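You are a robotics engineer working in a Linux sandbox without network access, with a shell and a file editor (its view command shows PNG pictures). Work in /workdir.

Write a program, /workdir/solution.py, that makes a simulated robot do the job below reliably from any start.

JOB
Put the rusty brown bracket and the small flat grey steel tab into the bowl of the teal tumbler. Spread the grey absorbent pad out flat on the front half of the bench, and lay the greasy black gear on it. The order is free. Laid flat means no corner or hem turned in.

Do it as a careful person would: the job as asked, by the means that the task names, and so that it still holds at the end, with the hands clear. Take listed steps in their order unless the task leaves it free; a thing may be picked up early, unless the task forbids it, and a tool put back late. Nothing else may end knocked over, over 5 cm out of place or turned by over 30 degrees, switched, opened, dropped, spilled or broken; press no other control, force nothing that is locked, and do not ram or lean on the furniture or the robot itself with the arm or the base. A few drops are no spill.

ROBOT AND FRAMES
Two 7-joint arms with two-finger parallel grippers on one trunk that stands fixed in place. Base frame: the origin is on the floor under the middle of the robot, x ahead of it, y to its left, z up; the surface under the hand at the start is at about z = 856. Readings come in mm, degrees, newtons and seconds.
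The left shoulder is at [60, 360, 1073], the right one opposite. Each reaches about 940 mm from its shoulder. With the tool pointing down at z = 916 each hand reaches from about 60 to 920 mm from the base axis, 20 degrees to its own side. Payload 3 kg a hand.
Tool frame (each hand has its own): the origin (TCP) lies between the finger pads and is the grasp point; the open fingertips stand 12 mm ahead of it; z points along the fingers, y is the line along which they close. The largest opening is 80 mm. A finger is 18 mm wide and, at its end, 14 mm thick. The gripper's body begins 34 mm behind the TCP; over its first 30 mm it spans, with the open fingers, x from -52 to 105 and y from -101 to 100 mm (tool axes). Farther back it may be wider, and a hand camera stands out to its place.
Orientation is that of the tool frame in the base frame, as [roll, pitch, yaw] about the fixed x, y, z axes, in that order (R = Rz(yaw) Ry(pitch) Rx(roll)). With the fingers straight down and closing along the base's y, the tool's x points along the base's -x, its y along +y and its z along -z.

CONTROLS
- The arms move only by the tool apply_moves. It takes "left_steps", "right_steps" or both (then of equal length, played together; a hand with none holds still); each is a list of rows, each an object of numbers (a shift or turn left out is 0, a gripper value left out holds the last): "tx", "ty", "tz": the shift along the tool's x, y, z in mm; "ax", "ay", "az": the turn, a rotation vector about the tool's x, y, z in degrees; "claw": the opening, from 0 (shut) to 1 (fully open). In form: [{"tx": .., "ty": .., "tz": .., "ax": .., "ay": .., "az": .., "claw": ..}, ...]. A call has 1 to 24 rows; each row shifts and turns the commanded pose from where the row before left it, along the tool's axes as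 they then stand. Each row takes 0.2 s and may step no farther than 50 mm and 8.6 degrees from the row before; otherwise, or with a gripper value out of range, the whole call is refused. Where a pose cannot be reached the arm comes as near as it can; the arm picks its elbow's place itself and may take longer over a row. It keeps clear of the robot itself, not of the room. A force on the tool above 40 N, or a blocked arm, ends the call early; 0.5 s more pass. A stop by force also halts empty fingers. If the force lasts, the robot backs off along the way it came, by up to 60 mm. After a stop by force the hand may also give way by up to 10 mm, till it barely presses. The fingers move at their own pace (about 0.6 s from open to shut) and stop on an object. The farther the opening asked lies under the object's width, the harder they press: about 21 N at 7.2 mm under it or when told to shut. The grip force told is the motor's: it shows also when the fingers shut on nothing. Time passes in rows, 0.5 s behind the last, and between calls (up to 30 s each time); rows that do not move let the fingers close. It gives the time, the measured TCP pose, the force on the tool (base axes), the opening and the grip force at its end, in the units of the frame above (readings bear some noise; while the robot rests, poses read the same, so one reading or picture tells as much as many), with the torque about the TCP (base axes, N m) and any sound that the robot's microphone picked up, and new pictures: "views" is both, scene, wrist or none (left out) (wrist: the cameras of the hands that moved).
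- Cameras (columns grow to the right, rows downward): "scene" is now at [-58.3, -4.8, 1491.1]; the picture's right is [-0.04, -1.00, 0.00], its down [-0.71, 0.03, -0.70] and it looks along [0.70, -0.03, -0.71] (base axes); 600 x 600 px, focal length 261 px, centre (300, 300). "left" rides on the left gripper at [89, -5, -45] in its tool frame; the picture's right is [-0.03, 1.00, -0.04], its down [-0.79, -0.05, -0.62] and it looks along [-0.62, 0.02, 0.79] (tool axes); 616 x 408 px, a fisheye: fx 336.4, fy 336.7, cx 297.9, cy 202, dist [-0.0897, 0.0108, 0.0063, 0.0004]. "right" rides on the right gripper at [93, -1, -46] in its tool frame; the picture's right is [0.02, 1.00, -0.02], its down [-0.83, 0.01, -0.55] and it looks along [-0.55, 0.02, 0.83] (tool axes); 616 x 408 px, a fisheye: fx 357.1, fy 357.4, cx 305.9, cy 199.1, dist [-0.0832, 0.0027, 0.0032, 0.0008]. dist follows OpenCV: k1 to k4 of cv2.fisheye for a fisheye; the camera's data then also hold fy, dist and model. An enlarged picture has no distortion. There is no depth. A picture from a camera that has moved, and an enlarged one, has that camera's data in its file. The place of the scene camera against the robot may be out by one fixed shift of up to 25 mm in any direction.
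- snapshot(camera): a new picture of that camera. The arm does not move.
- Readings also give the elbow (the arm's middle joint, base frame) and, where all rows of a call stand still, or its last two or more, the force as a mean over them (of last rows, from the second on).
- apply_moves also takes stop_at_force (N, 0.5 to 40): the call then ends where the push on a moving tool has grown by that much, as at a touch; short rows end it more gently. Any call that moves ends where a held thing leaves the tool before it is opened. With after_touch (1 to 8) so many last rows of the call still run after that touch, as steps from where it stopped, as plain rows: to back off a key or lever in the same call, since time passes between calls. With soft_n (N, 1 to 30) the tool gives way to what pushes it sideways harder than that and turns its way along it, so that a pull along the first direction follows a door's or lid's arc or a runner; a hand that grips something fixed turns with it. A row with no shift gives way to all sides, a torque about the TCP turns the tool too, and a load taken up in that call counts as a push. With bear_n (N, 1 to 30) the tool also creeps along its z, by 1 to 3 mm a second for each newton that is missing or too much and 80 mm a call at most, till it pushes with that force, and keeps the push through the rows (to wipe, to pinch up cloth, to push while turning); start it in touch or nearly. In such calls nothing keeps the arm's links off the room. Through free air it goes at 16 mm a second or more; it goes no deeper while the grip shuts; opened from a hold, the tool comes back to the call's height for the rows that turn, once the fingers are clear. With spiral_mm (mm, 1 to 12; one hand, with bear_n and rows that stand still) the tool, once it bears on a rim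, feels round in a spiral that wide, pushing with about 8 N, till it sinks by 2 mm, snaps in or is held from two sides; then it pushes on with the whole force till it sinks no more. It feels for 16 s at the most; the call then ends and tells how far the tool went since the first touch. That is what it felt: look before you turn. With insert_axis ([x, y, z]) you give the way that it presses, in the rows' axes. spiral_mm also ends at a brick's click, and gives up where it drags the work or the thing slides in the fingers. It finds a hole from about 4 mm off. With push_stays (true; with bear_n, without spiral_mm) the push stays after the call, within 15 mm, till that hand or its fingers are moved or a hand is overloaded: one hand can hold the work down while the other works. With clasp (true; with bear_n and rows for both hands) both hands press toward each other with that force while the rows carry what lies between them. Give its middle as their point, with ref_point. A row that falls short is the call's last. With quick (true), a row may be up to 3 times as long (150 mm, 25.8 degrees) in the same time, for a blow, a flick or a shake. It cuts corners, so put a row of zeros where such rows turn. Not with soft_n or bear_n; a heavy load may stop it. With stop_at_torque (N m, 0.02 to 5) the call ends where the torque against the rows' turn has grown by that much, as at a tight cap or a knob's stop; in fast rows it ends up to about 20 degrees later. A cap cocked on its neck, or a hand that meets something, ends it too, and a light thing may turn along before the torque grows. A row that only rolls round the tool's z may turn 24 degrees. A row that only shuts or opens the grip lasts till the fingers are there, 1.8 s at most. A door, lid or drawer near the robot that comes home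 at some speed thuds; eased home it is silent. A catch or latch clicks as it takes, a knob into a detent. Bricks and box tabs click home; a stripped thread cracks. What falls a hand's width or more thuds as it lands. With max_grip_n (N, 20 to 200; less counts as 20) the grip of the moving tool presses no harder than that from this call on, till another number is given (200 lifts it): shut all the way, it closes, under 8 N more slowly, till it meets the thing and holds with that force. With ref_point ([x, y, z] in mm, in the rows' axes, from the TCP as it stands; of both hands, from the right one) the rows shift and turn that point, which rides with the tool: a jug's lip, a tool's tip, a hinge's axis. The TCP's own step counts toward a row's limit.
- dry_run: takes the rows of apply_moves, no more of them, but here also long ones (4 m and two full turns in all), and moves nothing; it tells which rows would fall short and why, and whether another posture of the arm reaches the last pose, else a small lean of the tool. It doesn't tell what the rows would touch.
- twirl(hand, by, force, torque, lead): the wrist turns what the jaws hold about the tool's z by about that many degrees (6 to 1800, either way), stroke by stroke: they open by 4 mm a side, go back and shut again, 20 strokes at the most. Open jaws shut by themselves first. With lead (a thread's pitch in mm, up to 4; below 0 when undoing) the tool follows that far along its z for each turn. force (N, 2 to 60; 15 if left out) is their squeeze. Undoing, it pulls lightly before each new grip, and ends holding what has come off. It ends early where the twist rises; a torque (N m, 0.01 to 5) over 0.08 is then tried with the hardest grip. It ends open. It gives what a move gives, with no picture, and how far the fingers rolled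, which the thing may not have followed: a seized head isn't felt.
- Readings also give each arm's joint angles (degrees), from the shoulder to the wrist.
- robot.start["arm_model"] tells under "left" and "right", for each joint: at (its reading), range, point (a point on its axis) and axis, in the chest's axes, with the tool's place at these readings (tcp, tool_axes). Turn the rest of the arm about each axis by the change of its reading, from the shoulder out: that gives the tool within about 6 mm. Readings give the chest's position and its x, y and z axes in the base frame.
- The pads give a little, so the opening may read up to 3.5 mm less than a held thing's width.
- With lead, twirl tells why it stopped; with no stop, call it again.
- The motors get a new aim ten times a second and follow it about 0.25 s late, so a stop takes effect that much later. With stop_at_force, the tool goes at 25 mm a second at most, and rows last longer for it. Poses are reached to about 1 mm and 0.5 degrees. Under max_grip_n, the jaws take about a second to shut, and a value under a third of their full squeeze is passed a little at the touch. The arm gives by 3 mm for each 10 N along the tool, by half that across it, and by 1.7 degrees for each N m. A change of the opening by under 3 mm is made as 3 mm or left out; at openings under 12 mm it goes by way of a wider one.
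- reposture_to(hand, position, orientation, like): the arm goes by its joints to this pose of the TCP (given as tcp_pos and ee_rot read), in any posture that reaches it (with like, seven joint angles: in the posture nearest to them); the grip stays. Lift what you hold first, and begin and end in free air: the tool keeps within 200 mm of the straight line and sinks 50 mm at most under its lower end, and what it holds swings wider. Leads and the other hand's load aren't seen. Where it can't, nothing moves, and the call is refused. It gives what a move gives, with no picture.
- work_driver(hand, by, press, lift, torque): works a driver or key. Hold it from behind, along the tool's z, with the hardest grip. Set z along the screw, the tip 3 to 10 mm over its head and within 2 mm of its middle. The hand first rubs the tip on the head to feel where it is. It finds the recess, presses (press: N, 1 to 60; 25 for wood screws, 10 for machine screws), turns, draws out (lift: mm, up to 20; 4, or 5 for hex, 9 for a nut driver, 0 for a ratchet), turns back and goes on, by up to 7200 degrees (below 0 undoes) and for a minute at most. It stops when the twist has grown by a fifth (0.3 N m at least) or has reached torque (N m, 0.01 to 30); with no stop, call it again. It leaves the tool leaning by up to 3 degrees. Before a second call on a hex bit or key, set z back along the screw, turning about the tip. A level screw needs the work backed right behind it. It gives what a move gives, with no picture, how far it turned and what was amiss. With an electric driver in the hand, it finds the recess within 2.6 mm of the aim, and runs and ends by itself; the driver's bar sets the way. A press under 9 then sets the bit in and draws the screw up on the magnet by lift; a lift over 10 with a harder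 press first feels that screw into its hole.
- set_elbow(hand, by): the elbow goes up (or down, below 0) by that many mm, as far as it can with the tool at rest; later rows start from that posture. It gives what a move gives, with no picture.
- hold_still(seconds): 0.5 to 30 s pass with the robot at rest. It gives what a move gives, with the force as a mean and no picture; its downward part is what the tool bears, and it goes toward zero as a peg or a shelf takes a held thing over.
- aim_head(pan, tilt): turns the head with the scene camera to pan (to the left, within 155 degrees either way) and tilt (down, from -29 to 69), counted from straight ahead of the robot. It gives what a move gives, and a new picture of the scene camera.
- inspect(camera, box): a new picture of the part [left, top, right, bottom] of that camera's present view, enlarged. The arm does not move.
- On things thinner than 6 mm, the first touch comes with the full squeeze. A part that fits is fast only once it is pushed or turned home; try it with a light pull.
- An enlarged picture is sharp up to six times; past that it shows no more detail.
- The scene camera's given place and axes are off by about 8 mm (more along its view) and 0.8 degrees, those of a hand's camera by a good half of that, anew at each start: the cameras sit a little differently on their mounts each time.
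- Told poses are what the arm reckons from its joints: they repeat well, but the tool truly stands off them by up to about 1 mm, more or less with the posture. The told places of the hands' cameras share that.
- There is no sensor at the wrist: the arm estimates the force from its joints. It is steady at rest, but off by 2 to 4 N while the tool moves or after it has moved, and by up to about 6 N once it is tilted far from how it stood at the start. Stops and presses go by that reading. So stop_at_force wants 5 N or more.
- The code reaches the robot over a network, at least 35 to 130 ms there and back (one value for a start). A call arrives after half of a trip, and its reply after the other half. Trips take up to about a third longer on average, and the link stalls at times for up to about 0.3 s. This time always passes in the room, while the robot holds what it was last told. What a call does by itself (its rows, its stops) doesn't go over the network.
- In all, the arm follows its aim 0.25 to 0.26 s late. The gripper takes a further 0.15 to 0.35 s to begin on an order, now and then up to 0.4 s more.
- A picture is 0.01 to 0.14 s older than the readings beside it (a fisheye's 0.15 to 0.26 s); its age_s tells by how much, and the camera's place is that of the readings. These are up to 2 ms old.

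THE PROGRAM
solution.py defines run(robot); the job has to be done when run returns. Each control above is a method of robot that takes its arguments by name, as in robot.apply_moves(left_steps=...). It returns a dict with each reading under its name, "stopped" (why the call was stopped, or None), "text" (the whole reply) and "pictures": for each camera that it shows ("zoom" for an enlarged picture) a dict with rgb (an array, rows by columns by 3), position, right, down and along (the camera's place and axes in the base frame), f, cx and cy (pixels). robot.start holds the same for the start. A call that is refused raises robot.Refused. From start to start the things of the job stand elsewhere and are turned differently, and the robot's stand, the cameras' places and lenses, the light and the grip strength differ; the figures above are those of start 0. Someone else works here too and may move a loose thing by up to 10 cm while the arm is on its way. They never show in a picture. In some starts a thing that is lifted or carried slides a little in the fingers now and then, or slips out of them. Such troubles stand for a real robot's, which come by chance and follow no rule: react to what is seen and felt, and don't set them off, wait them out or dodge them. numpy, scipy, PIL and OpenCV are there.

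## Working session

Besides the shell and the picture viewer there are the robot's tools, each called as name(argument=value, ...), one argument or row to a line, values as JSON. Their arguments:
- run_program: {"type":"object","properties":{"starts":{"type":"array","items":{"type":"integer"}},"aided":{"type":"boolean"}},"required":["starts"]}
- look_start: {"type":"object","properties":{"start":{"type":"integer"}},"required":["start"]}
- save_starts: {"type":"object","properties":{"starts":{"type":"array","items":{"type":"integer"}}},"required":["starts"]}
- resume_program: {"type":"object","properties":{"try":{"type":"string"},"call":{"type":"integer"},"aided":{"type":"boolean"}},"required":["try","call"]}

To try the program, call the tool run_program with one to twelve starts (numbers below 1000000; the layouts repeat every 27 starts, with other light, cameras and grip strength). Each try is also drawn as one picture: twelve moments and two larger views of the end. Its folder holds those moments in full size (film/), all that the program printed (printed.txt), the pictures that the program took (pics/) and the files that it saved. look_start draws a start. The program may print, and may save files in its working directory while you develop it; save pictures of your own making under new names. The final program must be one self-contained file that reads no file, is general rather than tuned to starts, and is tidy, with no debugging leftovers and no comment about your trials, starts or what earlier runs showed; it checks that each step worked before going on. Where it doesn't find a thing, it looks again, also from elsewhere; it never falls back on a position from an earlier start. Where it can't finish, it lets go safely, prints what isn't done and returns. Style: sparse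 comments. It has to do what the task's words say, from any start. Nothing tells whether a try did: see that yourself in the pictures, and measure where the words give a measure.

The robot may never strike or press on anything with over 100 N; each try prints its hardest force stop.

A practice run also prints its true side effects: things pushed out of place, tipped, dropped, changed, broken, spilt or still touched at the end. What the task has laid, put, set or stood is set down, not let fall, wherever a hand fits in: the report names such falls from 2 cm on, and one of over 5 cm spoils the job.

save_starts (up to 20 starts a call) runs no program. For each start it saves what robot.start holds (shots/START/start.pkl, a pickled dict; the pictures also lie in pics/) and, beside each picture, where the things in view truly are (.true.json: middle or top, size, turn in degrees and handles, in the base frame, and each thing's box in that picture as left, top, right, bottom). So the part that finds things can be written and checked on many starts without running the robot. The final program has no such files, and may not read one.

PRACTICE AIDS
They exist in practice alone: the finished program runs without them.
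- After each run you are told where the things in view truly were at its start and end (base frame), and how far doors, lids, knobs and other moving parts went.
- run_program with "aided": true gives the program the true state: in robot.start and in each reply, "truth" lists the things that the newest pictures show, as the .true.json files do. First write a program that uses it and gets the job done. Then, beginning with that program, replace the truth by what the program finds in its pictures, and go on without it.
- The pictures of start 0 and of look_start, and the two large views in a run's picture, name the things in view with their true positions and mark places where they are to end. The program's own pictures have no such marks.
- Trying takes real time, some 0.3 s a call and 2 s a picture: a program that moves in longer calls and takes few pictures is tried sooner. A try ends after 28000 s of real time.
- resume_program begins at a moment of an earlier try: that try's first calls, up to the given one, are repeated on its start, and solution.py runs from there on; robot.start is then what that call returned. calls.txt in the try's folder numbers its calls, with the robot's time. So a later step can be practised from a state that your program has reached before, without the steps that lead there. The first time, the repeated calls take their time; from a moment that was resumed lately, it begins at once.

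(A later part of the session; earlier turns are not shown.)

```bash
cd /workdir/dev; cat src/65_scout.py; cat src/10_head.py; cat deploy.sh build.sh
```

```text
def tips_at(hand, point, yaw, lean):
    """The pose that has the fingertips over the point, with their lowest edge at its height."""
    pose = hand.arm.pose(point, yaw, lean)
    return shifted(pose, UP * 9 * abs(np.sin(np.radians(lean))) - FINGERTIP * tool_axes(pose)[:, 2])


def effort(hand, pose):
    stretch = abs(apart(pose, hand.arm.shoulder) - 550) / 10
    return stretch + max(0, hand.arm.twist(pose) - 70) / 2 + 35 * hand.parked


def cheapest_first(options):
    return [option[1:] for option in sorted(options, key=lambda option: option[0])]


def ways_into_bowl(hand, load):
    """Ways that bring the load down in the near half of the bowl, the best first.

    The shelf leaves no room for an upright hand, so it leans in with its camera outside the rim.
    """
    room, facing = hand.room, hand.arm.facing(hand.room.bowl)
    inside = [room.parts[name].origin for name in BULK if room.in_bowl(name)]
    options = []
    for lean, side, share, radius in itertools.product(
            range(16, 57, 5), (38, -38, 25, -25, 55, -55, 10, -10), (1, 0.65, 0.3, 0), (60, 68, 76, 84)):
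        spot = room.bowl - heading(facing + side) * radius
        pose = hand.arm.pose(spot, facing + side * share, lean)
        if load:
            pose = shifted(pose, -tool_axes(pose) @ load.middle)
        crowding = sum(max(0, 64 - apart(spot, other)) for other in inside) if load else 0
        options.append((lean + abs(abs(side) - 38) + radius / 4 - 2 * share + 4 * crowding, pose))
    return (bowl_way(room, pose, load) for pose, in cheapest_first(options))


def lean_in_bowl(hand, load):
    """How far the hand has to lean to bring the load into the bowl; infinite if it cannot."""
    return next((way[-1][4] for way in ways_into_bowl(hand, load)
                 if hand.leeway(way[::-1], load.width + RELEASE, load.name, True) > hand.PLAN_GAP), np.inf)


# ---------------------------------------------------------------- looking about

class Scout:
    """Takes the pictures and keeps the room up to date."""

    CAMERA_IN_TOOL, LINE_OF_SIGHT = np.array([91, 0, -45]), np.array([-0.45, 0, 0.89])

    def __init__(self, robot):
        self.robot, self.readings = robot, dict(robot.start)
        self.casts = {camera: colour_cast(picture['rgb'])
                      for camera, picture in robot.start['pictures'].items()}
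        self.mount_errors, self.references, self.doubted = {}, [], {}
        self.room = self.find_workplace()
        left, right = self.hands = [Hand(name, robot, self.readings, self.room) for name in HANDS]
        left.other, right.other = right, left

    def view(self, camera, reply):
        view = View(reply['pictures'][camera], self.casts[camera], camera)
        view.correct(self.mount_errors.get(camera, np.zeros(6)))
        if camera in HANDS:
            tcp, angles, opening = (self.readings[f'{camera}_{what}']
                                    for what in ('tcp_pos', 'ee_rot', 'gripper_width'))
            view.hide_gripper(tcp, Rotation.from_euler('xyz', angles, degrees=True).as_matrix(), opening)
        return view

    def find_workplace(self):
        views = [self.view(camera, self.robot.start) for camera in self.casts]
        bowl = find_bowl(views, BENCH_ROUGH_Z)
        for pan in (0, 45, -45, 90, -90):
            if bowl is None:
                views.append(self.view('scene', self.robot.aim_head(pan=pan, tilt=45)))
                bowl = find_bowl(views, BENCH_ROUGH_Z)
        if bowl is None:
            raise Trouble('the tumbler is nowhere to be seen')
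        bench = find_bench(views, bowl, np.arange(-70, 71, 2), 48, 4)
        return Room(bench, bench.world([*BOWL_ON_BENCH, 0]))

    def look(self, hand):
        hand.set_opening(FULL_OPENING)
        hand.play([{}], views='wrist')
        view = self.view(hand.name, self.readings)
        if self.references and sum(other.camera == hand.name for other in self.references) < 3:
            self.references.append(view)
            self.mount_errors = calibrate(self.references, self.room.bench, 12)[0]
        return view

    def measure(self, views):
        """Calibrates the hand cameras, and with them finds the bench, the bowl and the jug exactly."""
        room = self.room
        for search in (20, 5):
            self.mount_errors, room.bench.origin[2] = calibrate(views, room.bench, search)
        bowl = find_bowl(views, room.z)
        if bowl is None:
            raise Trouble('the bowl is not where it seemed to be')
        room.bowl = bowl
        room.bench = find_bench(views, bowl, room.bench.yaw + np.arange(-5, 5.1, 0.5), 24, 2)
        jug = find_jug(views, room.bench)
        if jug:
            room.jug = jug, [JUG]
        room.doubt, self.references = 0, list(views)

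    def look_at(self, target, distance, swing, lean):
        """A hand camera's view of the target, from as near to the asked direction as is free."""
        options = []
        for hand, more_swing, more_lean, scale in itertools.product(
                self.hands, range(-100, 101, 25), (0, 15, -15, 30), (1, 0.8, 1.25)):
            angles = self.room.bench.yaw + swing + more_swing, lean + more_lean
            offset = self.CAMERA_IN_TOOL + self.LINE_OF_SIGHT * distance * scale
            pose = hand.arm.pose(target - tool_axes([0, 0, 0, *angles]) @ offset, *angles)
            cost = abs(more_swing) + 2 * abs(more_lean) + 100 * abs(scale - 1)
            if pose[2] > self.room.z + HOVER:
                options.append((cost + effort(hand, pose), hand, pose))
        for hand, pose in cheapest_first(options):
            if hand.leeway([pose], FULL_OPENING) > hand.TRAVEL_GAP and hand.travel(pose):
                return self.look(hand)
        raise Trouble('no hand can get a view of that place')

    def sweep(self, v, swing=0):
        """Three views of one end of the bench."""
        sights = (170, 380, -50, 0), (330, 520, 0, 20), (170, 380, 50, -15)
        return [self.look_at(self.room.bench.world([u, v, 0]), distance, swing + side, lean)
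                for u, distance, side, lean in sights]

    def survey(self):
        for swing in (0, 25, -25):
            try:
                views = self.sweep(-280, swing) + self.sweep(280, swing)
                self.measure(views)
                break
            except Trouble as trouble:
                print(f'Setback (survey): {trouble}.')
        else:
            raise Trouble('the bench and the tumbler cannot be made out')
        for name in ('pad', 'bracket', 'gear', 'tab'):
            self.note(name, views, self.room.bench.world([BENCH_DEPTH / 2, 0, 0]), BENCH_LENGTH)

    def note(self, name, views, spot, reach, expected=None):
        """Looks for a thing in these views, within reach of a spot, and records what it finds."""
        part = find_thing(name, views, self.room, spot, reach, expected)
        if part:
            self.room.parts[name] = part
        return part

    def confirm(self, name, hand):
        """The part as seen from just over it, or None if it has to be looked for anew.

        A place that has been found anew after such a doubt stands even if this view fails again.
        """
        part, doubted = self.room.parts[name], self.doubted.pop(name, None)
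        seen = self.note(name, [self.look(hand)], part.origin, 14, part)
        if seen or (doubted and apart(doubted.origin, part.origin) < 6):
            return seen or part
        self.doubted[name] = part
        self.room.lose(name, part.origin)
        return None

    def look_closely(self, name, spot, swing=0):
        distance = 380 if name == 'pad' else 260
        views = [self.look_at(spot, distance, swing + side, -5) for side in (-40, 40)]
        self.room.lose(name, spot)
        return self.note(name, views, spot, 180)

    def look_into_bowl(self, hand):
        """A view from a hand that is over the bowl, with its camera as far over the rim as it gets."""
        pose = hand.pose
        for rise, advance in ((40, 25), (55, 0), (15, 20), (45, -20)):
            higher = shifted(pose, rise * UP + advance * heading(pose[3]))
            way_out = at_height(bowl_way(self.room, higher, None)[0], higher[2])
            if hand.leeway([pose, higher, way_out], FULL_OPENING, from_here=True) > hand.PLAN_GAP:
                hand.go(higher, 20, 12)
                break
        return self.look(hand)

    def search_bowl(self, name):
        """Looks into the bowl from several sides, since the rim hides a strip from each."""
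        tried = []
        for hand in sorted(self.hands, key=lambda hand: hand.parked):
            for gate, over, _ in ways_into_bowl(hand, None):
                if all(abs(wrap(over[3] - yaw)) > 30 for yaw in tried) and hand.begin([gate, over], FULL_OPENING):
                    tried.append(over[3])
                    hand.go(over, 30, 12)
                    part = find_in_bowl(name, self.look_into_bowl(hand), self.room)
                    if part:
                        return part
        return None

    def locate(self, name):
        """The thing's place. If that is not known, looks where it was last, then everywhere."""
        room = self.room
        if not room.parts.get(name) and apart(room.last_seen.get(name, room.bowl), room.bowl) > BOWL_RADIUS:
            self.look_closely(name, room.last_seen[name])
        if not room.parts.get(name) and name in ('bracket', 'tab'):
            room.parts[name] = self.search_bowl(name)
        for swing, v in itertools.product((25, -25), (280, -280)):
            if not room.parts.get(name):
                self.note(name, self.sweep(v, swing), room.bench.world([BENCH_DEPTH / 2, v, 0]), 450)
        if not room.parts.get(name):
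            raise DeadEnd(f'the {name} is nowhere to be seen')
        return room.parts[name]


"""Bracket and tab into the tumbler's bowl; pad flat on the bench's front half, gear on the pad.

Lengths are in mm and angles in degrees. The bench frame has its origin in the middle of the
top's front edge: u runs toward the wall, v to the left. A tool pose is [x, y, z, yaw, lean]:
fingers down, leaning toward the direction yaw, with the hand camera on the opposite side.
"""
import itertools
from collections import namedtuple

import cv2
import numpy as np
from scipy import ndimage
from scipy.optimize import least_squares, minimize
from scipy.spatial.transform import Rotation

HANDS = ('left', 'right')
BENCH_DEPTH, BENCH_LENGTH, BENCH_ROUGH_Z = 600, 1100, 860
BOWL_ON_BENCH, BEFORE_BOWL = (470, 300), (246, 260)
BOWL_RADIUS, BOWL_WALL = 134, 9
BOWL_FOOT, BOWL_FILL, BOWL_RIM = 168, 195, 250
JUG, JUG_LABEL = ((-22, -92, 0), (100, 92, 280)), ((0, -58, 18), (0, 58, 135))
PAD_SIZE = (216, 176)
FINGERTIP, FULL_OPENING, RELEASE = 12, 80, 12
HOVER, CARRY = 90, 65
TOUCH_FORCE = 6
MOUNT_PLAY = np.array([3, 3, 4, 0.35, 0.35, 0.35])
UP = np.array([0., 0., 1.])

# Fixed furniture, as boxes (lowest corner, highest corner) in the bench frame.
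TUMBLER = {
    'body': ((348, 163, 0), (595, 437, 125)),
    'front feet': ((360, 133, 0), (392, 467, 22)),
    'back feet': ((540, 133, 0), (576, 467, 22)),
    'buttons': ((330, 318, 30), (350, 412, 70)),
}
FURNITURE = {
    **TUMBLER,
    'shelf': ((440, -800, 530), (700, 650, 850)),
    'wall': ((620, -3000, -900), (900, 3000, 2000)),
    'cabinet': ((-50, 770, -200), (700, 1800, 590)),
    'washer': ((20, -1500, -900), (700, -620, 80)),
}
BENCH_TOP = ((0, -BENCH_LENGTH / 2, -60), (BENCH_DEPTH, BENCH_LENGTH / 2, 0))

# Radius and height of an upright cylinder that holds each loose part.
BULK = {'bracket': (32, 46), 'tab': (28, 4), 'gear': (37, 28)}


class Trouble(Exception):
    """A step did not work out."""


class DeadEnd(Trouble):
    """A step did not work out, and would not if it were tried again at once."""


def wrap(angle, period=360):
    return (angle + period / 2) % period - period / 2


def heading(angle):
    return np.array([np.cos(np.radians(angle)), np.sin(np.radians(angle)), 0.])


def bearing(vector):
    return np.degrees(np.arctan2(vector[1], vector[0]))


def turn(angle):
    c, s = np.cos(np.radians(angle)), np.sin(np.radians(angle))
    return np.array([[c, -s, 0], [s, c, 0], [0, 0, 1]])


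def apart(a, b):
    return np.hypot(a[0] - b[0], a[1] - b[1])


def box_corners(low, high):
    return np.array(list(itertools.product(*zip(low, high))), float)


def peaks(image, spacing, count):
    cells = np.argwhere((image == ndimage.maximum_filter(image, spacing)) & (image > 0))
    return sorted(map(tuple, cells), key=lambda cell: -image[cell])[:count]


def climb(score, start, strides):
    """The nearest maximum of a score, and its value."""
    simplex = start + np.vstack([np.zeros(len(start)), np.diag(strides)])
    fit = minimize(lambda x: -score(x), start, method='Nelder-Mead',
                   options={'initial_simplex': simplex, 'xatol': 0.2, 'fatol': 1})
    return fit.x, -fit.fun


class Frame:
    """A place and a turn about the vertical."""

    def __init__(self, origin, yaw=0.):
        self.origin, self.yaw, self.axes = np.array(origin, float), float(yaw), turn(yaw)

    def world(self, points):
        return self.origin + np.asarray(points, float) @ self.axes.T

    def local(self, points):
        return (np.asarray(points, float) - self.origin) @ self.axes

    def grid(self, u_range, v_range, step, height=0.):
        u, v = np.meshgrid(np.arange(*u_range, step), np.arange(*v_range, step), indexing='ij')
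        return self.world(np.stack([u, v, np.full(u.shape, height)], -1))


def on_bench(bench, points, inset=0.):
    local = bench.local(points)
    return ((np.abs(local[..., 0] - BENCH_DEPTH / 2) < BENCH_DEPTH / 2 - inset)
            & (np.abs(local[..., 1]) < BENCH_LENGTH / 2 - inset))


#!/bin/sh
# usage: deploy.sh truth|log|final
cd /workdir/dev; ./build.sh
case $1 in
 truth) (cat sol.py; echo; echo "USE_TRUTH = True"; cat harness.py) > ../solution.py;;
 log) (cat sol.py; echo; echo "USE_TRUTH = False"; cat harness.py) > ../solution.py;;
 final) cp sol.py ../solution.py;;
esac
python -m py_compile ../solution.py; rm -rf ../__pycache__
#!/bin/sh
cat /workdir/dev/src/*.py > /workdir/dev/sol.py
```

```bash
cd /workdir/dev; cat src/20_view.py src/30_room.py
```

```text
# ---------------------------------------------------------------- pictures

def colour_cast(rgb):
    pixels = cv2.blur(rgb, (3, 3)).reshape(-1, 3).astype(np.float32)
    low, high = pixels.min(1), pixels.max(1)
    greys = pixels[(low > 30) & (high < 235) & (low > 0.6 * high)]
    return np.median(greys / greys.mean(1, keepdims=True), 0)


class View:
    """A white-balanced picture with its camera."""

    def __init__(self, picture, cast, camera=None):
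        self.camera = camera
        self.rgb = picture['rgb'].astype(np.float32) / cast
        self.centre = np.array([picture['cx'], picture['cy']]) - 0.5
        self.focal = np.array([picture['f'], picture.get('fy', picture['f'])])
        self.dist = picture['dist'] if picture.get('model') == 'fisheye' else None
        axes = Rotation.from_matrix(np.column_stack([picture[k] for k in ('right', 'down', 'along')]))
        self.told = np.array(picture['position'], float), axes.as_matrix()
        self.position, self.axes = self.told
        self.clear = np.ones(self.rgb.shape[:2], bool)
        if self.dist is not None:
            rows, columns = np.indices(self.clear.shape)
            self.clear = np.hypot(columns - self.centre[0], rows - self.centre[1]) < 325
        red, green, blue = cv2.split(cv2.GaussianBlur(self.rgb, (0, 0), 0.8))
        self.grey = (red + green + blue) / 3
        self.redness = (red - green) / (red + green + 8)
        self.yellowness = (green - blue) / (green + blue + 8)

    def correct(self, error):
        """Applies a mounting error: a shift and a turn in the camera's own axes."""
        position, axes = self.told
        self.position = position + axes @ error[:3]
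        self.axes = axes @ Rotation.from_rotvec(error[3:], degrees=True).as_matrix()

    def _bend(self, angle):
        return np.polyval([*self.dist[::-1], 1], np.minimum(angle, 1.4) ** 2)

    def project(self, points):
        local = (np.asarray(points, float) - self.position) @ self.axes
        if self.dist is None:
            scale = 1 / np.maximum(local[..., 2], 1e-3)
        else:
            radius = np.hypot(local[..., 0], local[..., 1]) + 1e-9
            angle = np.arctan2(radius, local[..., 2])
            scale = angle * self._bend(angle) / radius
        return self.centre + self.focal * local[..., :2] * scale[..., None]

    def rays(self, pixels):
        flat = (np.asarray(pixels, float) - self.centre) / self.focal
        radius = np.linalg.norm(flat, axis=-1, keepdims=True) + 1e-9
        angle = np.arctan(radius)
        if self.dist is not None:
            for _ in range(8):
                angle = radius / self._bend(angle)
        return np.concatenate([flat / radius * np.sin(angle), np.cos(angle)], -1) @ self.axes.T

    def on_level(self, pixels, z):
        rays = self.rays(pixels)
        return self.position + rays * (z - self.position[2]) / np.minimum(rays[..., 2:], -1e-3)

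    def sample(self, image, grid, clear=None):
        """The image at a grid of points, and where that grid is in clear view."""
        pixels = self.project(grid).astype(np.float32)
        values = cv2.remap(image.astype(np.float32), pixels, None, cv2.INTER_LINEAR,
                           borderMode=cv2.BORDER_REPLICATE)
        clear = self.clear if clear is None else clear
        return values, cv2.remap(clear.astype(np.uint8), pixels, None, cv2.INTER_NEAREST) > 0

    def hits(self, origin, axes, boxes):
        """The pixels that look at any of these boxes, given in a frame of their own."""
        height, width = self.clear.shape
        rays = self.rays(np.stack(np.meshgrid(np.arange(1.5, width, 4), np.arange(1.5, height, 4)), -1))
        rays, eye = rays @ axes + 1e-9, (self.position - origin) @ axes
        hit = np.zeros(rays.shape[:2], bool)
        for box in boxes:
            spans = (np.array(box) - eye)[:, None, None] / rays
            hit |= np.maximum(spans.min(0).max(2), 0) < spans.max(0).min(2)
        return cv2.resize(hit.astype(np.uint8), (width, height)) > 0

    def hide_gripper(self, tcp, axes, opening):
        half = opening / 2
        finger = np.array([((-14, half - 10, -12), (14, half + 24, 19)),
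                           ((-15, half - 4, -40), (15, half + 44, -4))])
        palm = (-25, -110, -45), (25, 110, -27)
        self.clear &= ~self.hits(tcp, axes, [*finger, *finger * [1, -1, 1], palm])

    def yellow(self):
        sure = (self.yellowness > 0.27) & (self.redness > 0) & (self.redness < 0.45 * self.yellowness)
        strength = cv2.blur(self.rgb[..., 1] - self.rgb[..., 2], (3, 3))
        return ndimage.maximum_filter(sure, 5) & (strength > ndimage.maximum_filter(strength, 7) / 2)

    def teal(self):
        return (self.redness < -0.14) & (np.abs(self.yellowness + 0.01) < 0.08)

    def rusty(self):
        rusty = (self.redness > 0.14) & (self.yellowness > -0.03) & (self.yellowness < 1.5 * self.redness)
        return cv2.medianBlur(rusty.astype(np.uint8), 3) > 0

    def purple(self):
        purple = (self.yellowness < -0.14) & (self.redness > 0.02) & (self.grey > 25)
        return ndimage.binary_closing(purple, np.ones((15, 15)))


def blobs(mask, least):
    """The pixels (column, row) of each connected patch, the largest first."""
    _, labels, stats, _ = cv2.connectedComponentsWithStats(mask.astype(np.uint8))
    areas = stats[1:, cv2.CC_STAT_AREA]
    return [np.argwhere(labels == i + 1)[:, ::-1] for i in np.argsort(-areas) if areas[i] >= least]


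def silhouette_match(sights, spot, extent):
    """A function that tells how well some convex bodies cover the marked pixels round the spot."""
    windows = []
    for view, marked, clear in sights:
        pixels = view.project(spot + box_corners((-1, -1, 0), (1, 1, 1)) * extent)
        low, high = np.clip([pixels.min(0), pixels.max(0)], 0, clear.shape[::-1]).astype(int)
        window = np.s_[low[1]:high[1], low[0]:high[0]]
        if clear[window].any():
            windows.append((view, low, (marked & clear)[window], clear[window]))

    def match(bodies):
        shared = either = 0
        for view, low, marked, clear in windows:
            drawn = np.zeros(marked.shape, np.uint8)
            for corners in np.rint((view.project(bodies) - low) * 16).astype(np.int32):
                cv2.fillConvexPoly(drawn, cv2.convexHull(corners), 1, shift=4)
            shared += np.count_nonzero(drawn & marked)
            either += np.count_nonzero(drawn & clear | marked)
        return shared / max(either, 400)

    return match


# ---------------------------------------------------------------- the workplace

def bowl_pixels(view, bench_z):
    """The yellow patch that sits on a teal body, or None."""
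    teal = view.teal()
    best, best_share = None, 0.15
    for pixels in blobs(view.yellow(), 400):
        middle = view.on_level((pixels.min(0) + pixels.max(0)) / 2, bench_z + BOWL_FILL)
        under = Frame(middle).grid((-150, 150), (-150, 150), 10, 50 - BOWL_FILL)
        values, seen = view.sample(teal, under)
        if (values * seen).mean() > best_share:
            best, best_share = pixels, (values * seen).mean()
    return best


def find_bowl(views, bench_z):
    """The bowl's axis at bench level: the rays along its outline graze a cylinder."""
    heights = np.arange(BOWL_FOOT, BOWL_RIM, 3) + bench_z
    crossings, guesses = [], []
    for view in views:
        pixels = bowl_pixels(view, bench_z)
        if pixels is None:
            continue
        hull = cv2.convexHull(pixels.astype(np.int32))[:, 0]
        free = cv2.erode(view.clear.astype(np.uint8), np.ones((7, 7), np.uint8), borderValue=0)
        hull = hull[free[hull[:, 1], hull[:, 0]] > 0]
        crossings.append(np.stack([view.on_level(hull, z)[:, :2] for z in heights], 1))
        guesses.append(view.on_level((pixels.min(0) + pixels.max(0)) / 2, heights.mean())[:2])
    if sum(map(len, crossings)) < 12:
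        return None
    crossings = np.concatenate(crossings)

    def misses(centre):
        return np.linalg.norm(crossings - centre, axis=2).min(1) - BOWL_RADIUS

    centre = np.median(guesses, 0)
    for tolerance in (20, 3):
        centre = least_squares(misses, centre, loss='cauchy', f_scale=tolerance).x
    return np.array([*centre, bench_z]) if np.median(np.abs(misses(centre))) < 30 else None


def edge_score(views, bench, reach, step):
    """How well the top's outline fits, for each shift of the bench along u and along v."""
    shifts = np.arange(-reach, reach + step, step)
    across = np.arange(-reach - step, reach + 2 * step, step)
    scores = np.zeros((2, len(shifts)))
    edges = [(0, u, np.arange(-BENCH_LENGTH / 2, BENCH_LENGTH / 2, 4)) for u in (0, BENCH_DEPTH)]
    edges += [(1, v, np.arange(0, BENCH_DEPTH, 4)) for v in (-BENCH_LENGTH / 2, BENCH_LENGTH / 2)]
    for view, (axis, place, along) in itertools.product(views, edges):
        points = np.zeros((len(across), len(along), 3))
        points[..., axis], points[..., 1 - axis] = place + across[:, None], along
        values, seen = view.sample(view.rgb, bench.world(points))
        values = np.log(values + 10)
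        change = np.clip(values[2:] - values[:-2], -0.25, 0.25) * (seen[2:] & seen[:-2])[..., None]
        pieces = np.median(change.reshape(len(shifts), -1, 25, 3), 2)
        scores[axis] += np.linalg.norm(pieces, axis=2).sum(1)
    return shifts, cv2.GaussianBlur(scores, (5, 1), 0.8)


def fit_bench(views, guesses, reach, step):
    best, best_score = None, -1
    for guess in guesses:
        shifts, scores = edge_score(views, guess, reach, step)
        if scores.max(1).sum() > best_score:
            best_score = scores.max(1).sum()
            best = Frame(guess.world([*shifts[scores.argmax(1)], 0]), guess.yaw)
    return best


def find_bench(views, bowl, yaws, reach, step):
    """Searches for the top's edges round the tumbler, which is bolted to it."""
    guesses = [Frame(bowl - turn(yaw) @ [*BOWL_ON_BENCH, 0], yaw) for yaw in yaws]
    return fit_bench(views, guesses, reach, step)


def matched_stains(first, second, bench, search):
    """Pixels at which two views show the same stains of the bench top."""
    step, half = 1.5, 16
    grid = bench.grid((0, BENCH_DEPTH), (-BENCH_LENGTH / 2, BENCH_LENGTH / 2), step)
    textures, usable = [], True
    for view, margin in ((first, half), (second, half + search)):
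        values, seen = view.sample(np.log(view.grey + 10), grid)
        textures.append(np.clip(values - cv2.GaussianBlur(values, (0, 0), 4), -0.08, 0.08))
        seen &= np.linalg.norm(grid - view.position, axis=2) < 680
        usable &= cv2.erode(seen.astype(np.uint8), np.ones((2 * margin + 1,) * 2), borderValue=0) > 0
    here, there = [], []
    for row, column in np.argwhere(usable[::20, ::20]) * 20:
        patch, window = (texture[row - m:row + m + 1, column - m:column + m + 1]
                         for texture, m in zip(textures, (half, half + search)))
        likeness = cv2.matchTemplate(window, patch, cv2.TM_CCOEFF_NORMED)
        _, best, _, place = cv2.minMaxLoc(cv2.resize(likeness, None, fx=5, fy=5, interpolation=cv2.INTER_CUBIC))
        if best > 0.65:
            here.append(grid[row, column])
            there.append(here[-1] + bench.axes[:, :2] @ ((np.array(place[::-1]) - 2) / 5 - search) * step)
    return first.project(np.reshape(here, (-1, 3))), second.project(np.reshape(there, (-1, 3)))


def calibrate(views, bench, search):
    """The hand cameras' mounting errors and the bench's height that make all views agree on its top."""
    pairs = [(a, b, *matched_stains(a, b, bench, search)) for a, b in itertools.combinations(views, 2)]
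    if sum(len(pair[2]) for pair in pairs) < 30:
        raise Trouble('the views of the bench cannot be matched')

    def unpack(x):
        return dict(zip(HANDS, x[:12].reshape(2, 6) * MOUNT_PLAY)), BENCH_ROUGH_Z + 8 * x[12]

    def misses(x):
        errors, z = unpack(x)
        for view in views:
            view.correct(errors[view.camera])
        gaps = [(a.on_level(here, z) - b.on_level(there, z))[:, :2].ravel() for a, b, here, there in pairs]
        gaps = np.concatenate(gaps)
        return np.r_[np.sign(gaps) * np.sqrt(np.log1p(gaps ** 2)), x]

    fit = least_squares(misses, np.zeros(13))
    misses(fit.x)
    return unpack(fit.x)


def find_jug(views, bench):
    """The frame at the foot of the jug's purple label, with x pointing into the jug; or None."""
    sights = [(view, view.purple(), view.clear) for view in views]
    patches = [(len(pixels), view.on_level(pixels.mean(0), bench.origin[2] + 75) - 75 * UP)
               for view, purple, clear in sights for pixels in blobs(purple & clear, 300)]
    for _, spot in sorted(patches, key=lambda patch: -patch[0]):
        if on_bench(bench, spot):
            match = silhouette_match(sights, spot, 150)
            place, score = climb(lambda x: match(Frame([*x[:2], spot[2]], x[2]).world([box_corners(*JUG_LABEL)])),
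                                 (*spot[:2], bench.yaw), (20, 20, 20))
            if score > 0.6:
                return Frame([*place[:2], spot[2]], place[2])
    return None
```

```bash
cd /workdir/dev; cat src/40_parts.py src/50_arm.py
```

```text
# ---------------------------------------------------------------- finding the things

class Part(Frame):
    """A thing as seen: the middle of its footprint, its turn, its size and the face it lies on."""

    def __init__(self, origin, yaw=0., size=(0, 0), face='flat'):
        super().__init__(origin, yaw)
        self.size, self.face = np.array(size, float), face

    def corners(self):
        return self.world(box_corners((*-self.size / 2, 0), (*self.size / 2, 0))[::2])


def rectangle(length, width):
    along = np.linspace(-0.47, 0.47, 32)
    sides = [length / 2 + 1j * width * along, 1j * width / 2 - length * along]
    return np.array([*sides, *np.negative(sides)])


def wheel(radius, tooth=0, teeth=0):
    angles = np.linspace(0, 2 * np.pi, 8 * radius, endpoint=False).reshape(4, -1)
    return (radius + tooth / 2 * np.cos(teeth * angles)) * np.exp(1j * angles)


# A thing's level rims by their heights, each as four runs of points (complex numbers); the turns
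# to try, the grid's step, how far a rim may stray, and the least score that counts as a find.
Outline = namedtuple('Outline', 'rims turns step slack least')
OUTLINES = {
    'tab': Outline([(3, rectangle(50, 30))], range(0, 180, 6), 1.2, 0.6, 0.43),
    'gear': Outline([(0, wheel(33, 6, 16)), (12, wheel(33, 6, 16)), (28, wheel(16)), (28, wheel(8))],
                    np.arange(0, 22, 3.75), 1, 0.6, 0.16),
    'pad': Outline([(4, rectangle(*PAD_SIZE))], range(0, 180, 4), 3, 4, 0.27),
}


class Edges:
    """The edges that some views show on one level, as doubled angles and regardless of contrast."""

    def __init__(self, views, room, grid, slack):
        self.frame, self.step = Frame(grid[0, 0], room.bench.yaw), apart(grid[0, 0], grid[0, 1])
        total, weights = np.zeros(grid.shape[:2], np.complex64), 1e-6
        for view in views:
            clear = room.unobstructed(view) & ~ndimage.maximum_filter(view.rusty(), 3)
            values, seen = view.sample(np.log(view.grey + 10), grid, clear)
            down, right = np.gradient(cv2.GaussianBlur(values, (0, 0), 0.7))
            edges = (down + 1j * right) ** 2
            edges /= np.abs(edges) / 2 + cv2.GaussianBlur(np.abs(edges), (0, 0), 3) + 0.008 ** 2
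            sight = view.position - grid
            weight = (300 * sight[..., 2] / (sight ** 2).sum(2)) ** 2 * ndimage.minimum_filter(seen, 5)
            total += weight * edges
            weights = weights + weight
        self.field, self.seen = ndimage.gaussian_filter(total / weights, slack / self.step), weights > 1e-3

    def _turned(self, rim, yaw):
        rim = rim * np.exp(1j * np.radians(yaw - self.frame.yaw)) / self.step
        tangents = np.gradient(rim, axis=1)
        return np.array([rim.real, rim.imag]), -(tangents / np.abs(tangents)) ** 2

    def scan(self, rim, yaw):
        """The rim's total support with its middle at each cell."""
        cells, normals = self._turned(rim, yaw)
        radius = int(np.abs(cells).max()) + 1
        kernel = np.zeros((2 * radius + 1,) * 2, complex)
        np.add.at(kernel, tuple(np.rint(cells).astype(int) + radius), normals)
        return sum(cv2.filter2D(np.float32(part(self.field)), -1, part(kernel), borderType=cv2.BORDER_CONSTANT)
                   for part in (np.real, np.imag))

    def support(self, rim, x, y, yaw):
        """For each point of the rim, how much of an edge runs along it and whether it is in view."""
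        cells, normals = self._turned(rim, yaw)
        cells += self.frame.local([x, y, 0])[:2, None, None] / self.step
        return np.array([(ndimage.map_coordinates(self.field, cells, order=1) * normals.conj()).real,
                         ndimage.map_coordinates(self.seen, cells, order=0)])


def find_outline(name, views, room, spot, reach, expected=None):
    """The best fit of a thing's rims. All four sides must show, or three where it was expected."""
    rims, turns, step, slack, least = OUTLINES[name]
    radius = np.abs(rims[0][1]).max()
    grid = room.grid_round(spot, reach + radius + 15, step)
    levels = {height: Edges(views, room, grid + height * UP, slack) for height in dict(rims)}

    def score(place):
        support, seen = np.concatenate([levels[height].support(rim, *place) for height, rim in rims], 2)
        sides = np.sort(support.mean(1) / np.maximum(seen.mean(1), 0.5))[bool(expected):]
        return (sides.mean() + sides[0]) / 2

    scans = np.dstack([sum(levels[height].scan(rim, yaw) for height, rim in rims) for yaw in turns])
    within = (np.linalg.norm((grid - spot)[..., :2], axis=2) < reach + 5) & on_bench(room.bench, grid)
    fits = [climb(score, (*grid[cell][:2], turns[scans[cell].argmax()]), (step, step, 2))
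            for cell in peaks(scans.max(2) * within, int(radius / step), 5)]
    place, best = max(fits, key=lambda fit: fit[1], default=(None, 0))
    if best < least:
        return None
    part = measure_pad(*levels.values(), place) if name == 'pad' else Part([*place[:2], 0], place[2])
    part.origin[2] = room.z
    return part


def measure_pad(edges, place):
    """The pad with its size. It lies flat if it has its full size and no corner is missing."""
    fit = climb(lambda x: edges.support(rectangle(*x[3:]), *x[:3])[0].mean(),
                (*place, *PAD_SIZE), (3, 3, 1, -6, -6))[0]
    support, seen = edges.support(rectangle(*fit[3:]), *fit[:3])
    corners = np.roll(support + 1 - seen, 3)[:, :6].mean(1)
    flat = corners.min() > 0.1 and np.all(fit[3:] / PAD_SIZE > 0.95)
    return Part([*place[:2], 0], place[2], PAD_SIZE, 'flat' if flat else 'creased')


def hem_shows(view, room, hem):
    """Whether an edge runs through this frame's origin, along its y."""
    edges = Edges([view], room, room.grid_round(hem.origin, 120, 3) + 6 * UP, 4)
    line = 1j * np.linspace(-70, 70, 32)[None]
    return any(edges.support(line, *hem.world([off, 0, 0])[:2], hem.yaw)[0].mean() > 0.3 for off in (-9, -3, 3))


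def bracket_plates():
    """The corners of the bracket's two plates, for each face that it can rest on."""
    plates = np.array([box_corners((-25, -20, 0), (25, 20, 4)), box_corners((-25, -20, 0), (25, -16, 40))])
    faces = {'leg': plates, 'end': plates[..., ::-1],
             'edges': plates @ Rotation.from_euler('x', -135, degrees=True).as_matrix().T}
    return {face: corners - (corners.min((0, 1)) + np.ptp(corners, (0, 1)) * [0.5, 0.5, 0])
            for face, corners in faces.items()}


def find_bracket(views, room, spot, reach, expected):
    faces = bracket_plates()
    grid = room.grid_round(spot, reach + 20, 3) + 18 * UP
    sights = [(view, view.rusty(), room.unobstructed(view)) for view in views]
    samples = [view.sample(rusty, grid, clear) for view, rusty, clear in sights]
    rust = sum(values * seen for values, seen in samples) / (sum(seen for _, seen in samples) + 0.3)
    rust = cv2.GaussianBlur(rust * on_bench(room.bench, grid), (0, 0), 5)
    spots = [grid[cell] - 18 * UP for cell in peaks(rust, 30, 4) if rust[cell] > 0.06]
    fits = []
    for spot in [expected.origin] if expected else spots:
        match = silhouette_match(sights, spot, 55)
        tries = [(expected.face, expected.yaw)] if expected else itertools.product(faces, range(0, 360, 45))
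        for face, yaw in tries:
            place, score = climb(lambda x: match(Frame([*x[:2], room.z], x[2]).world(faces[face])),
                                 (*spot[:2], yaw), (8, 8, 15))
            fits.append((score, Part([*place[:2], room.z], place[2], face=face)))
    score, part = max(fits, key=lambda fit: fit[0], default=(0, None))
    return part if score > 0.7 else None


def find_thing(name, views, room, spot, reach, expected=None):
    if name == 'bracket':
        part = find_bracket(views, room, spot, reach, expected)
    else:
        part = find_outline(name, views, room, spot, reach, expected)
    return part if part and apart(part.origin, spot) < reach else None


def find_in_bowl(name, view, room):
    """The rusty patch, or the grey one, on the bowl's greenish filling."""
    grid = Frame(room.bowl).grid((-110, 110), (-110, 110), 2, BOWL_FILL + BULK[name][1] / 4)
    at_rim = view.on_level(view.project(grid), room.z + BOWL_RIM)
    rust, seen = view.sample(view.rusty(), grid)
    for points, radius in ((grid, 110), (at_rim, BOWL_RADIUS - BOWL_WALL - 3)):
        seen &= np.linalg.norm((points - room.bowl)[..., :2], axis=2) < radius
    patch = rust > 0.5
    if name == 'tab':
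        seen &= ~ndimage.maximum_filter(patch, 7) & (view.sample(view.grey, grid)[0] > 20)
        tint = view.sample(cv2.blur(view.redness - 0.4 * view.yellowness, (3, 3)), grid)[0]
        patch = seen.any() and tint > np.median(tint[seen]) + 0.022
    for cells in blobs(ndimage.binary_opening(patch & seen, np.ones((3, 3))), 40):
        return Part([*grid[cells[:, 1], cells[:, 0], :2].mean(0), room.z + BOWL_FILL])
    return None


# ---------------------------------------------------------------- arms and clearances

def tool_axes(pose):
    c, s = np.cos(np.radians(pose[4])), np.sin(np.radians(pose[4]))
    return turn(pose[3]) @ np.array([[-c, 0, s], [0, 1, 0], [-s, 0, -c]])


def at_height(pose, z):
    return np.array([*pose[:2], z, *pose[3:]])


def shifted(pose, by):
    return pose + [*by, 0, 0]


def backed_off(pose, z):
    """The pose drawn back along the fingers, up to this height."""
    along = tool_axes(pose)[:, 2]
    return shifted(pose, along * (z - pose[2]) / along[2])


def steps_between(a, b, step):
    count = max(1, np.linalg.norm(b[:3] - a[:3]) / step, np.linalg.norm(b[3:] - a[3:]) / 7)
    return np.linspace(a, b, int(np.ceil(count)) + 1)[1:]


def steps_along(poses, step):
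    return np.vstack([poses[0], *(steps_between(a, b, step) for a, b in zip(poses, poses[1:]))])


def balls(xs, ys, zs, radius):
    return np.array([(*centre, radius) for centre in itertools.product(xs, ys, zs)], float)


# The hand as balls (x, y, z, radius) in the tool frame.
PALM_BALLS = np.concatenate([
    balls([0], np.linspace(-84, 84, 15), [-54], 21),
    balls([-8, 8], np.linspace(-80, 80, 7), [-84, -110], 25),
    balls([-38], [-16, 16], [-58, -82], 20),
    balls([0], [-62, 0, 62], [-132], 40),
    balls([0], [0], [-140, -175, -210, -238], 50)])
CAMERA_BALLS = np.array([(44, 0, -98, 14), (62, 0, -87, 14), (78, 0, -76, 14), (99, 0, -62, 28.)])

Body = namedtuple('Body', 'links palm camera fingers')


def finger_balls(opening):
    half = opening / 2
    return np.concatenate([balls([-3, 3], [-half - 7, half + 7], [4, -6], 8),
                           balls([0], [-half - 20, half + 20], [-22], 14)])


def box_distance(points, low, high):
    beyond = np.maximum(np.subtract(low, points), np.subtract(points, high))
    return np.linalg.norm(np.maximum(beyond, 0), axis=-1) + np.minimum(beyond.max(-1), 0)


def box_gap(spheres, frame, boxes):
    low, high = np.swapaxes(boxes, 0, 1)
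    return (box_distance(frame.local(spheres[:, None, :3]), low, high) - spheres[:, 3:]).min()


def tube_gap(spheres, foot, radii, heights):
    offset = spheres[:, :3] - foot
    section = np.stack([np.hypot(offset[:, 0], offset[:, 1]), offset[:, 2]], -1)
    return (box_distance(section, *zip(radii, heights)) - spheres[:, 3]).min()


class Arm:
    """One arm's kinematics, to foresee where its links go while the tool follows a path."""

    STRAIGHT_ELBOW = 27

    def __init__(self, model, chest):
        self.at, self.limits = np.array(model['at']), np.array(model['range'])
        self.points, self.tcp = np.array(model['point']) + chest, np.array(model['tcp']) + chest
        self.axes = np.array(model['axis']) / np.linalg.norm(model['axis'], axis=1, keepdims=True)
        self.tool = np.array(model['tool_axes']).T
        self.shoulder = self.points[0]
        self.easy = np.array([0, 10, 0, 95, 0, 75, self.limits[6].mean()])
        tcp, tool = self.chain(self.easy)[:2]
        self.easy_place, self.easy_roll = tcp - self.shoulder, bearing(-tool[:, 0])

    def facing(self, point):
        return bearing(point[:2] - self.shoulder[:2])

    def pose(self, point, yaw, lean=0):
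        """The pose with its yaw counted the way round that the wrist can turn."""
        middle = self.facing(point) + self.easy_roll
        return np.array([*point, middle + wrap(yaw - middle), lean])

    def twist(self, pose):
        return abs(pose[3] - self.facing(pose) - self.easy_roll)

    def chain(self, joints):
        turns = Rotation.from_rotvec(self.axes * np.radians(joints - self.at)[:, None]).as_matrix()
        spin, shift, points, axes = np.eye(3), np.zeros(3), [], []
        for point, axis, local in zip(self.points, self.axes, turns):
            points.append(spin @ point + shift)
            axes.append(spin @ axis)
            spin = spin @ local
            shift = points[-1] - spin @ point
        return spin @ self.tcp + shift, spin @ self.tool, np.array(points), np.array(axes)

    def solve(self, joints, pose, free):
        """The nearest joint angles for a nearby pose, or None where there are none."""
        wanted = tool_axes(pose)
        for _ in range(8):
            tcp, tool, points, axes = self.chain(joints)
            twist = wanted @ tool.T
            error = np.r_[(pose[:3] - tcp) / 1000, (twist - twist.T)[[2, 0, 1], [1, 2, 0]] / 2]
            if np.abs(error).max() < 5e-4:
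                return joints
            jacobian = np.hstack([np.cross(axes, tcp - points) / 1000, axes]).T * free
            joints = joints + np.degrees(
                jacobian.T @ np.linalg.solve(jacobian @ jacobian.T + 1e-5 * np.eye(6), error))
        return None

    def follow(self, joints, poses, reserve=2, free=1):
        """The joint angles at each pose in turn; ends with None at the first one out of reach."""
        low, high = self.limits.T
        for pose in poses:
            joints = self.solve(joints, pose, free)
            if (joints is None or joints[3] < self.STRAIGHT_ELBOW + 2 * reserve
                    or np.minimum(joints - low, high - joints).min() < reserve):
                yield None
                return
            yield joints

    def posture(self, pose):
        """Joint angles for the pose with the elbow at its highest, or None."""
        facing = self.facing(pose)
        joints = np.r_[facing * self.axes[0, 2], self.easy[1:]]
        start = np.r_[self.shoulder + turn(facing) @ self.easy_place, facing + self.easy_roll, 0]
        return list(self.follow(joints, np.linspace(start, pose, 5)[1:], free=np.arange(7) != 2))[-1]

    def body(self, joints, tips):
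        tcp, tool, points, axes = self.chain(joints)
        shoulder, upper, elbow, wrist = points[[0, 2, 3, 4]]
        forearm = axes[4] * np.sign(axes[4] @ (elbow - wrist))
        links = [(*shoulder + (upper - shoulder) * t, 85) for t in (0.3, 0.65)]
        links += [(*elbow + axes[3] * side, 75) for side in (-50, 50)]
        links += [(*wrist + forearm * back, 68) for back in (200, 260, 320)]
        links += [(*wrist + forearm * back + axes[5] * side, 60)
                  for back in (0, 70, 140) for side in (back / 3 - 80, 0, 80 - back / 3)]
        return Body(np.array(links), *(np.column_stack([tcp + group[:, :3] @ tool.T, group[:, 3]])
                                       for group in (PALM_BALLS, CAMERA_BALLS, tips)))


class Room:
    """Where things are, as last seen."""

    def __init__(self, bench, bowl):
        self.bench, self.bowl = bench, bowl
        self.doubt = 35
        self.jug = bench, [((330, -BENCH_LENGTH / 2, 0), (BENCH_DEPTH, -100, 280))]
        self.parts, self.last_seen = {}, {}

    @property
    def z(self):
        return self.bench.origin[2]

    def lose(self, name, spot):
        self.parts[name], self.last_seen[name] = None, np.array([*spot[:2], self.z])

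    def in_bowl(self, name):
        return bool(self.parts.get(name)) and self.parts[name].origin[2] > self.z + BOWL_FOOT

    def grid_round(self, spot, reach, step):
        """A level grid over the bench, as far as it lies within reach of the spot."""
        middle = self.bench.local(spot)[:2]
        low, high = np.array(BENCH_TOP)[:, :2]
        ranges = zip(np.maximum(middle - reach, low - 30), np.minimum(middle + reach, high + 30))
        return self.bench.grid(*ranges, step)

    def unobstructed(self, view):
        clear = view.clear
        for frame, boxes in (self.jug, (self.bench, TUMBLER.values())):
            clear = clear & ~view.hits(frame.origin, frame.axes, boxes)
        return clear

    def gap(self, body, handled=None, in_bowl=False):
        """The least clearance of an arm. In the bowl the palm may come down to the rim."""
        whole = np.concatenate(body)
        gaps = [box_gap(whole, self.bench, list(FURNITURE.values())), box_gap(whole, *self.jug),
                box_gap(np.concatenate(body[:3]), self.bench, [BENCH_TOP])]
        if in_bowl:
            gaps.append(tube_gap(np.concatenate([body.links, body.camera, body.fingers]), self.bowl,
                                 (BOWL_RADIUS - BOWL_WALL, BOWL_RADIUS), (0, BOWL_RIM)))
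        else:
            gaps.append(tube_gap(whole, self.bowl, (-BOWL_RADIUS, BOWL_RADIUS), (125, BOWL_RIM)))
        for name, (radius, height) in BULK.items():
            if name != handled and self.parts.get(name):
                gaps.append(tube_gap(whole, self.parts[name].origin, (-radius, radius), (-50, height)))
        return min(gaps) - self.doubt
```

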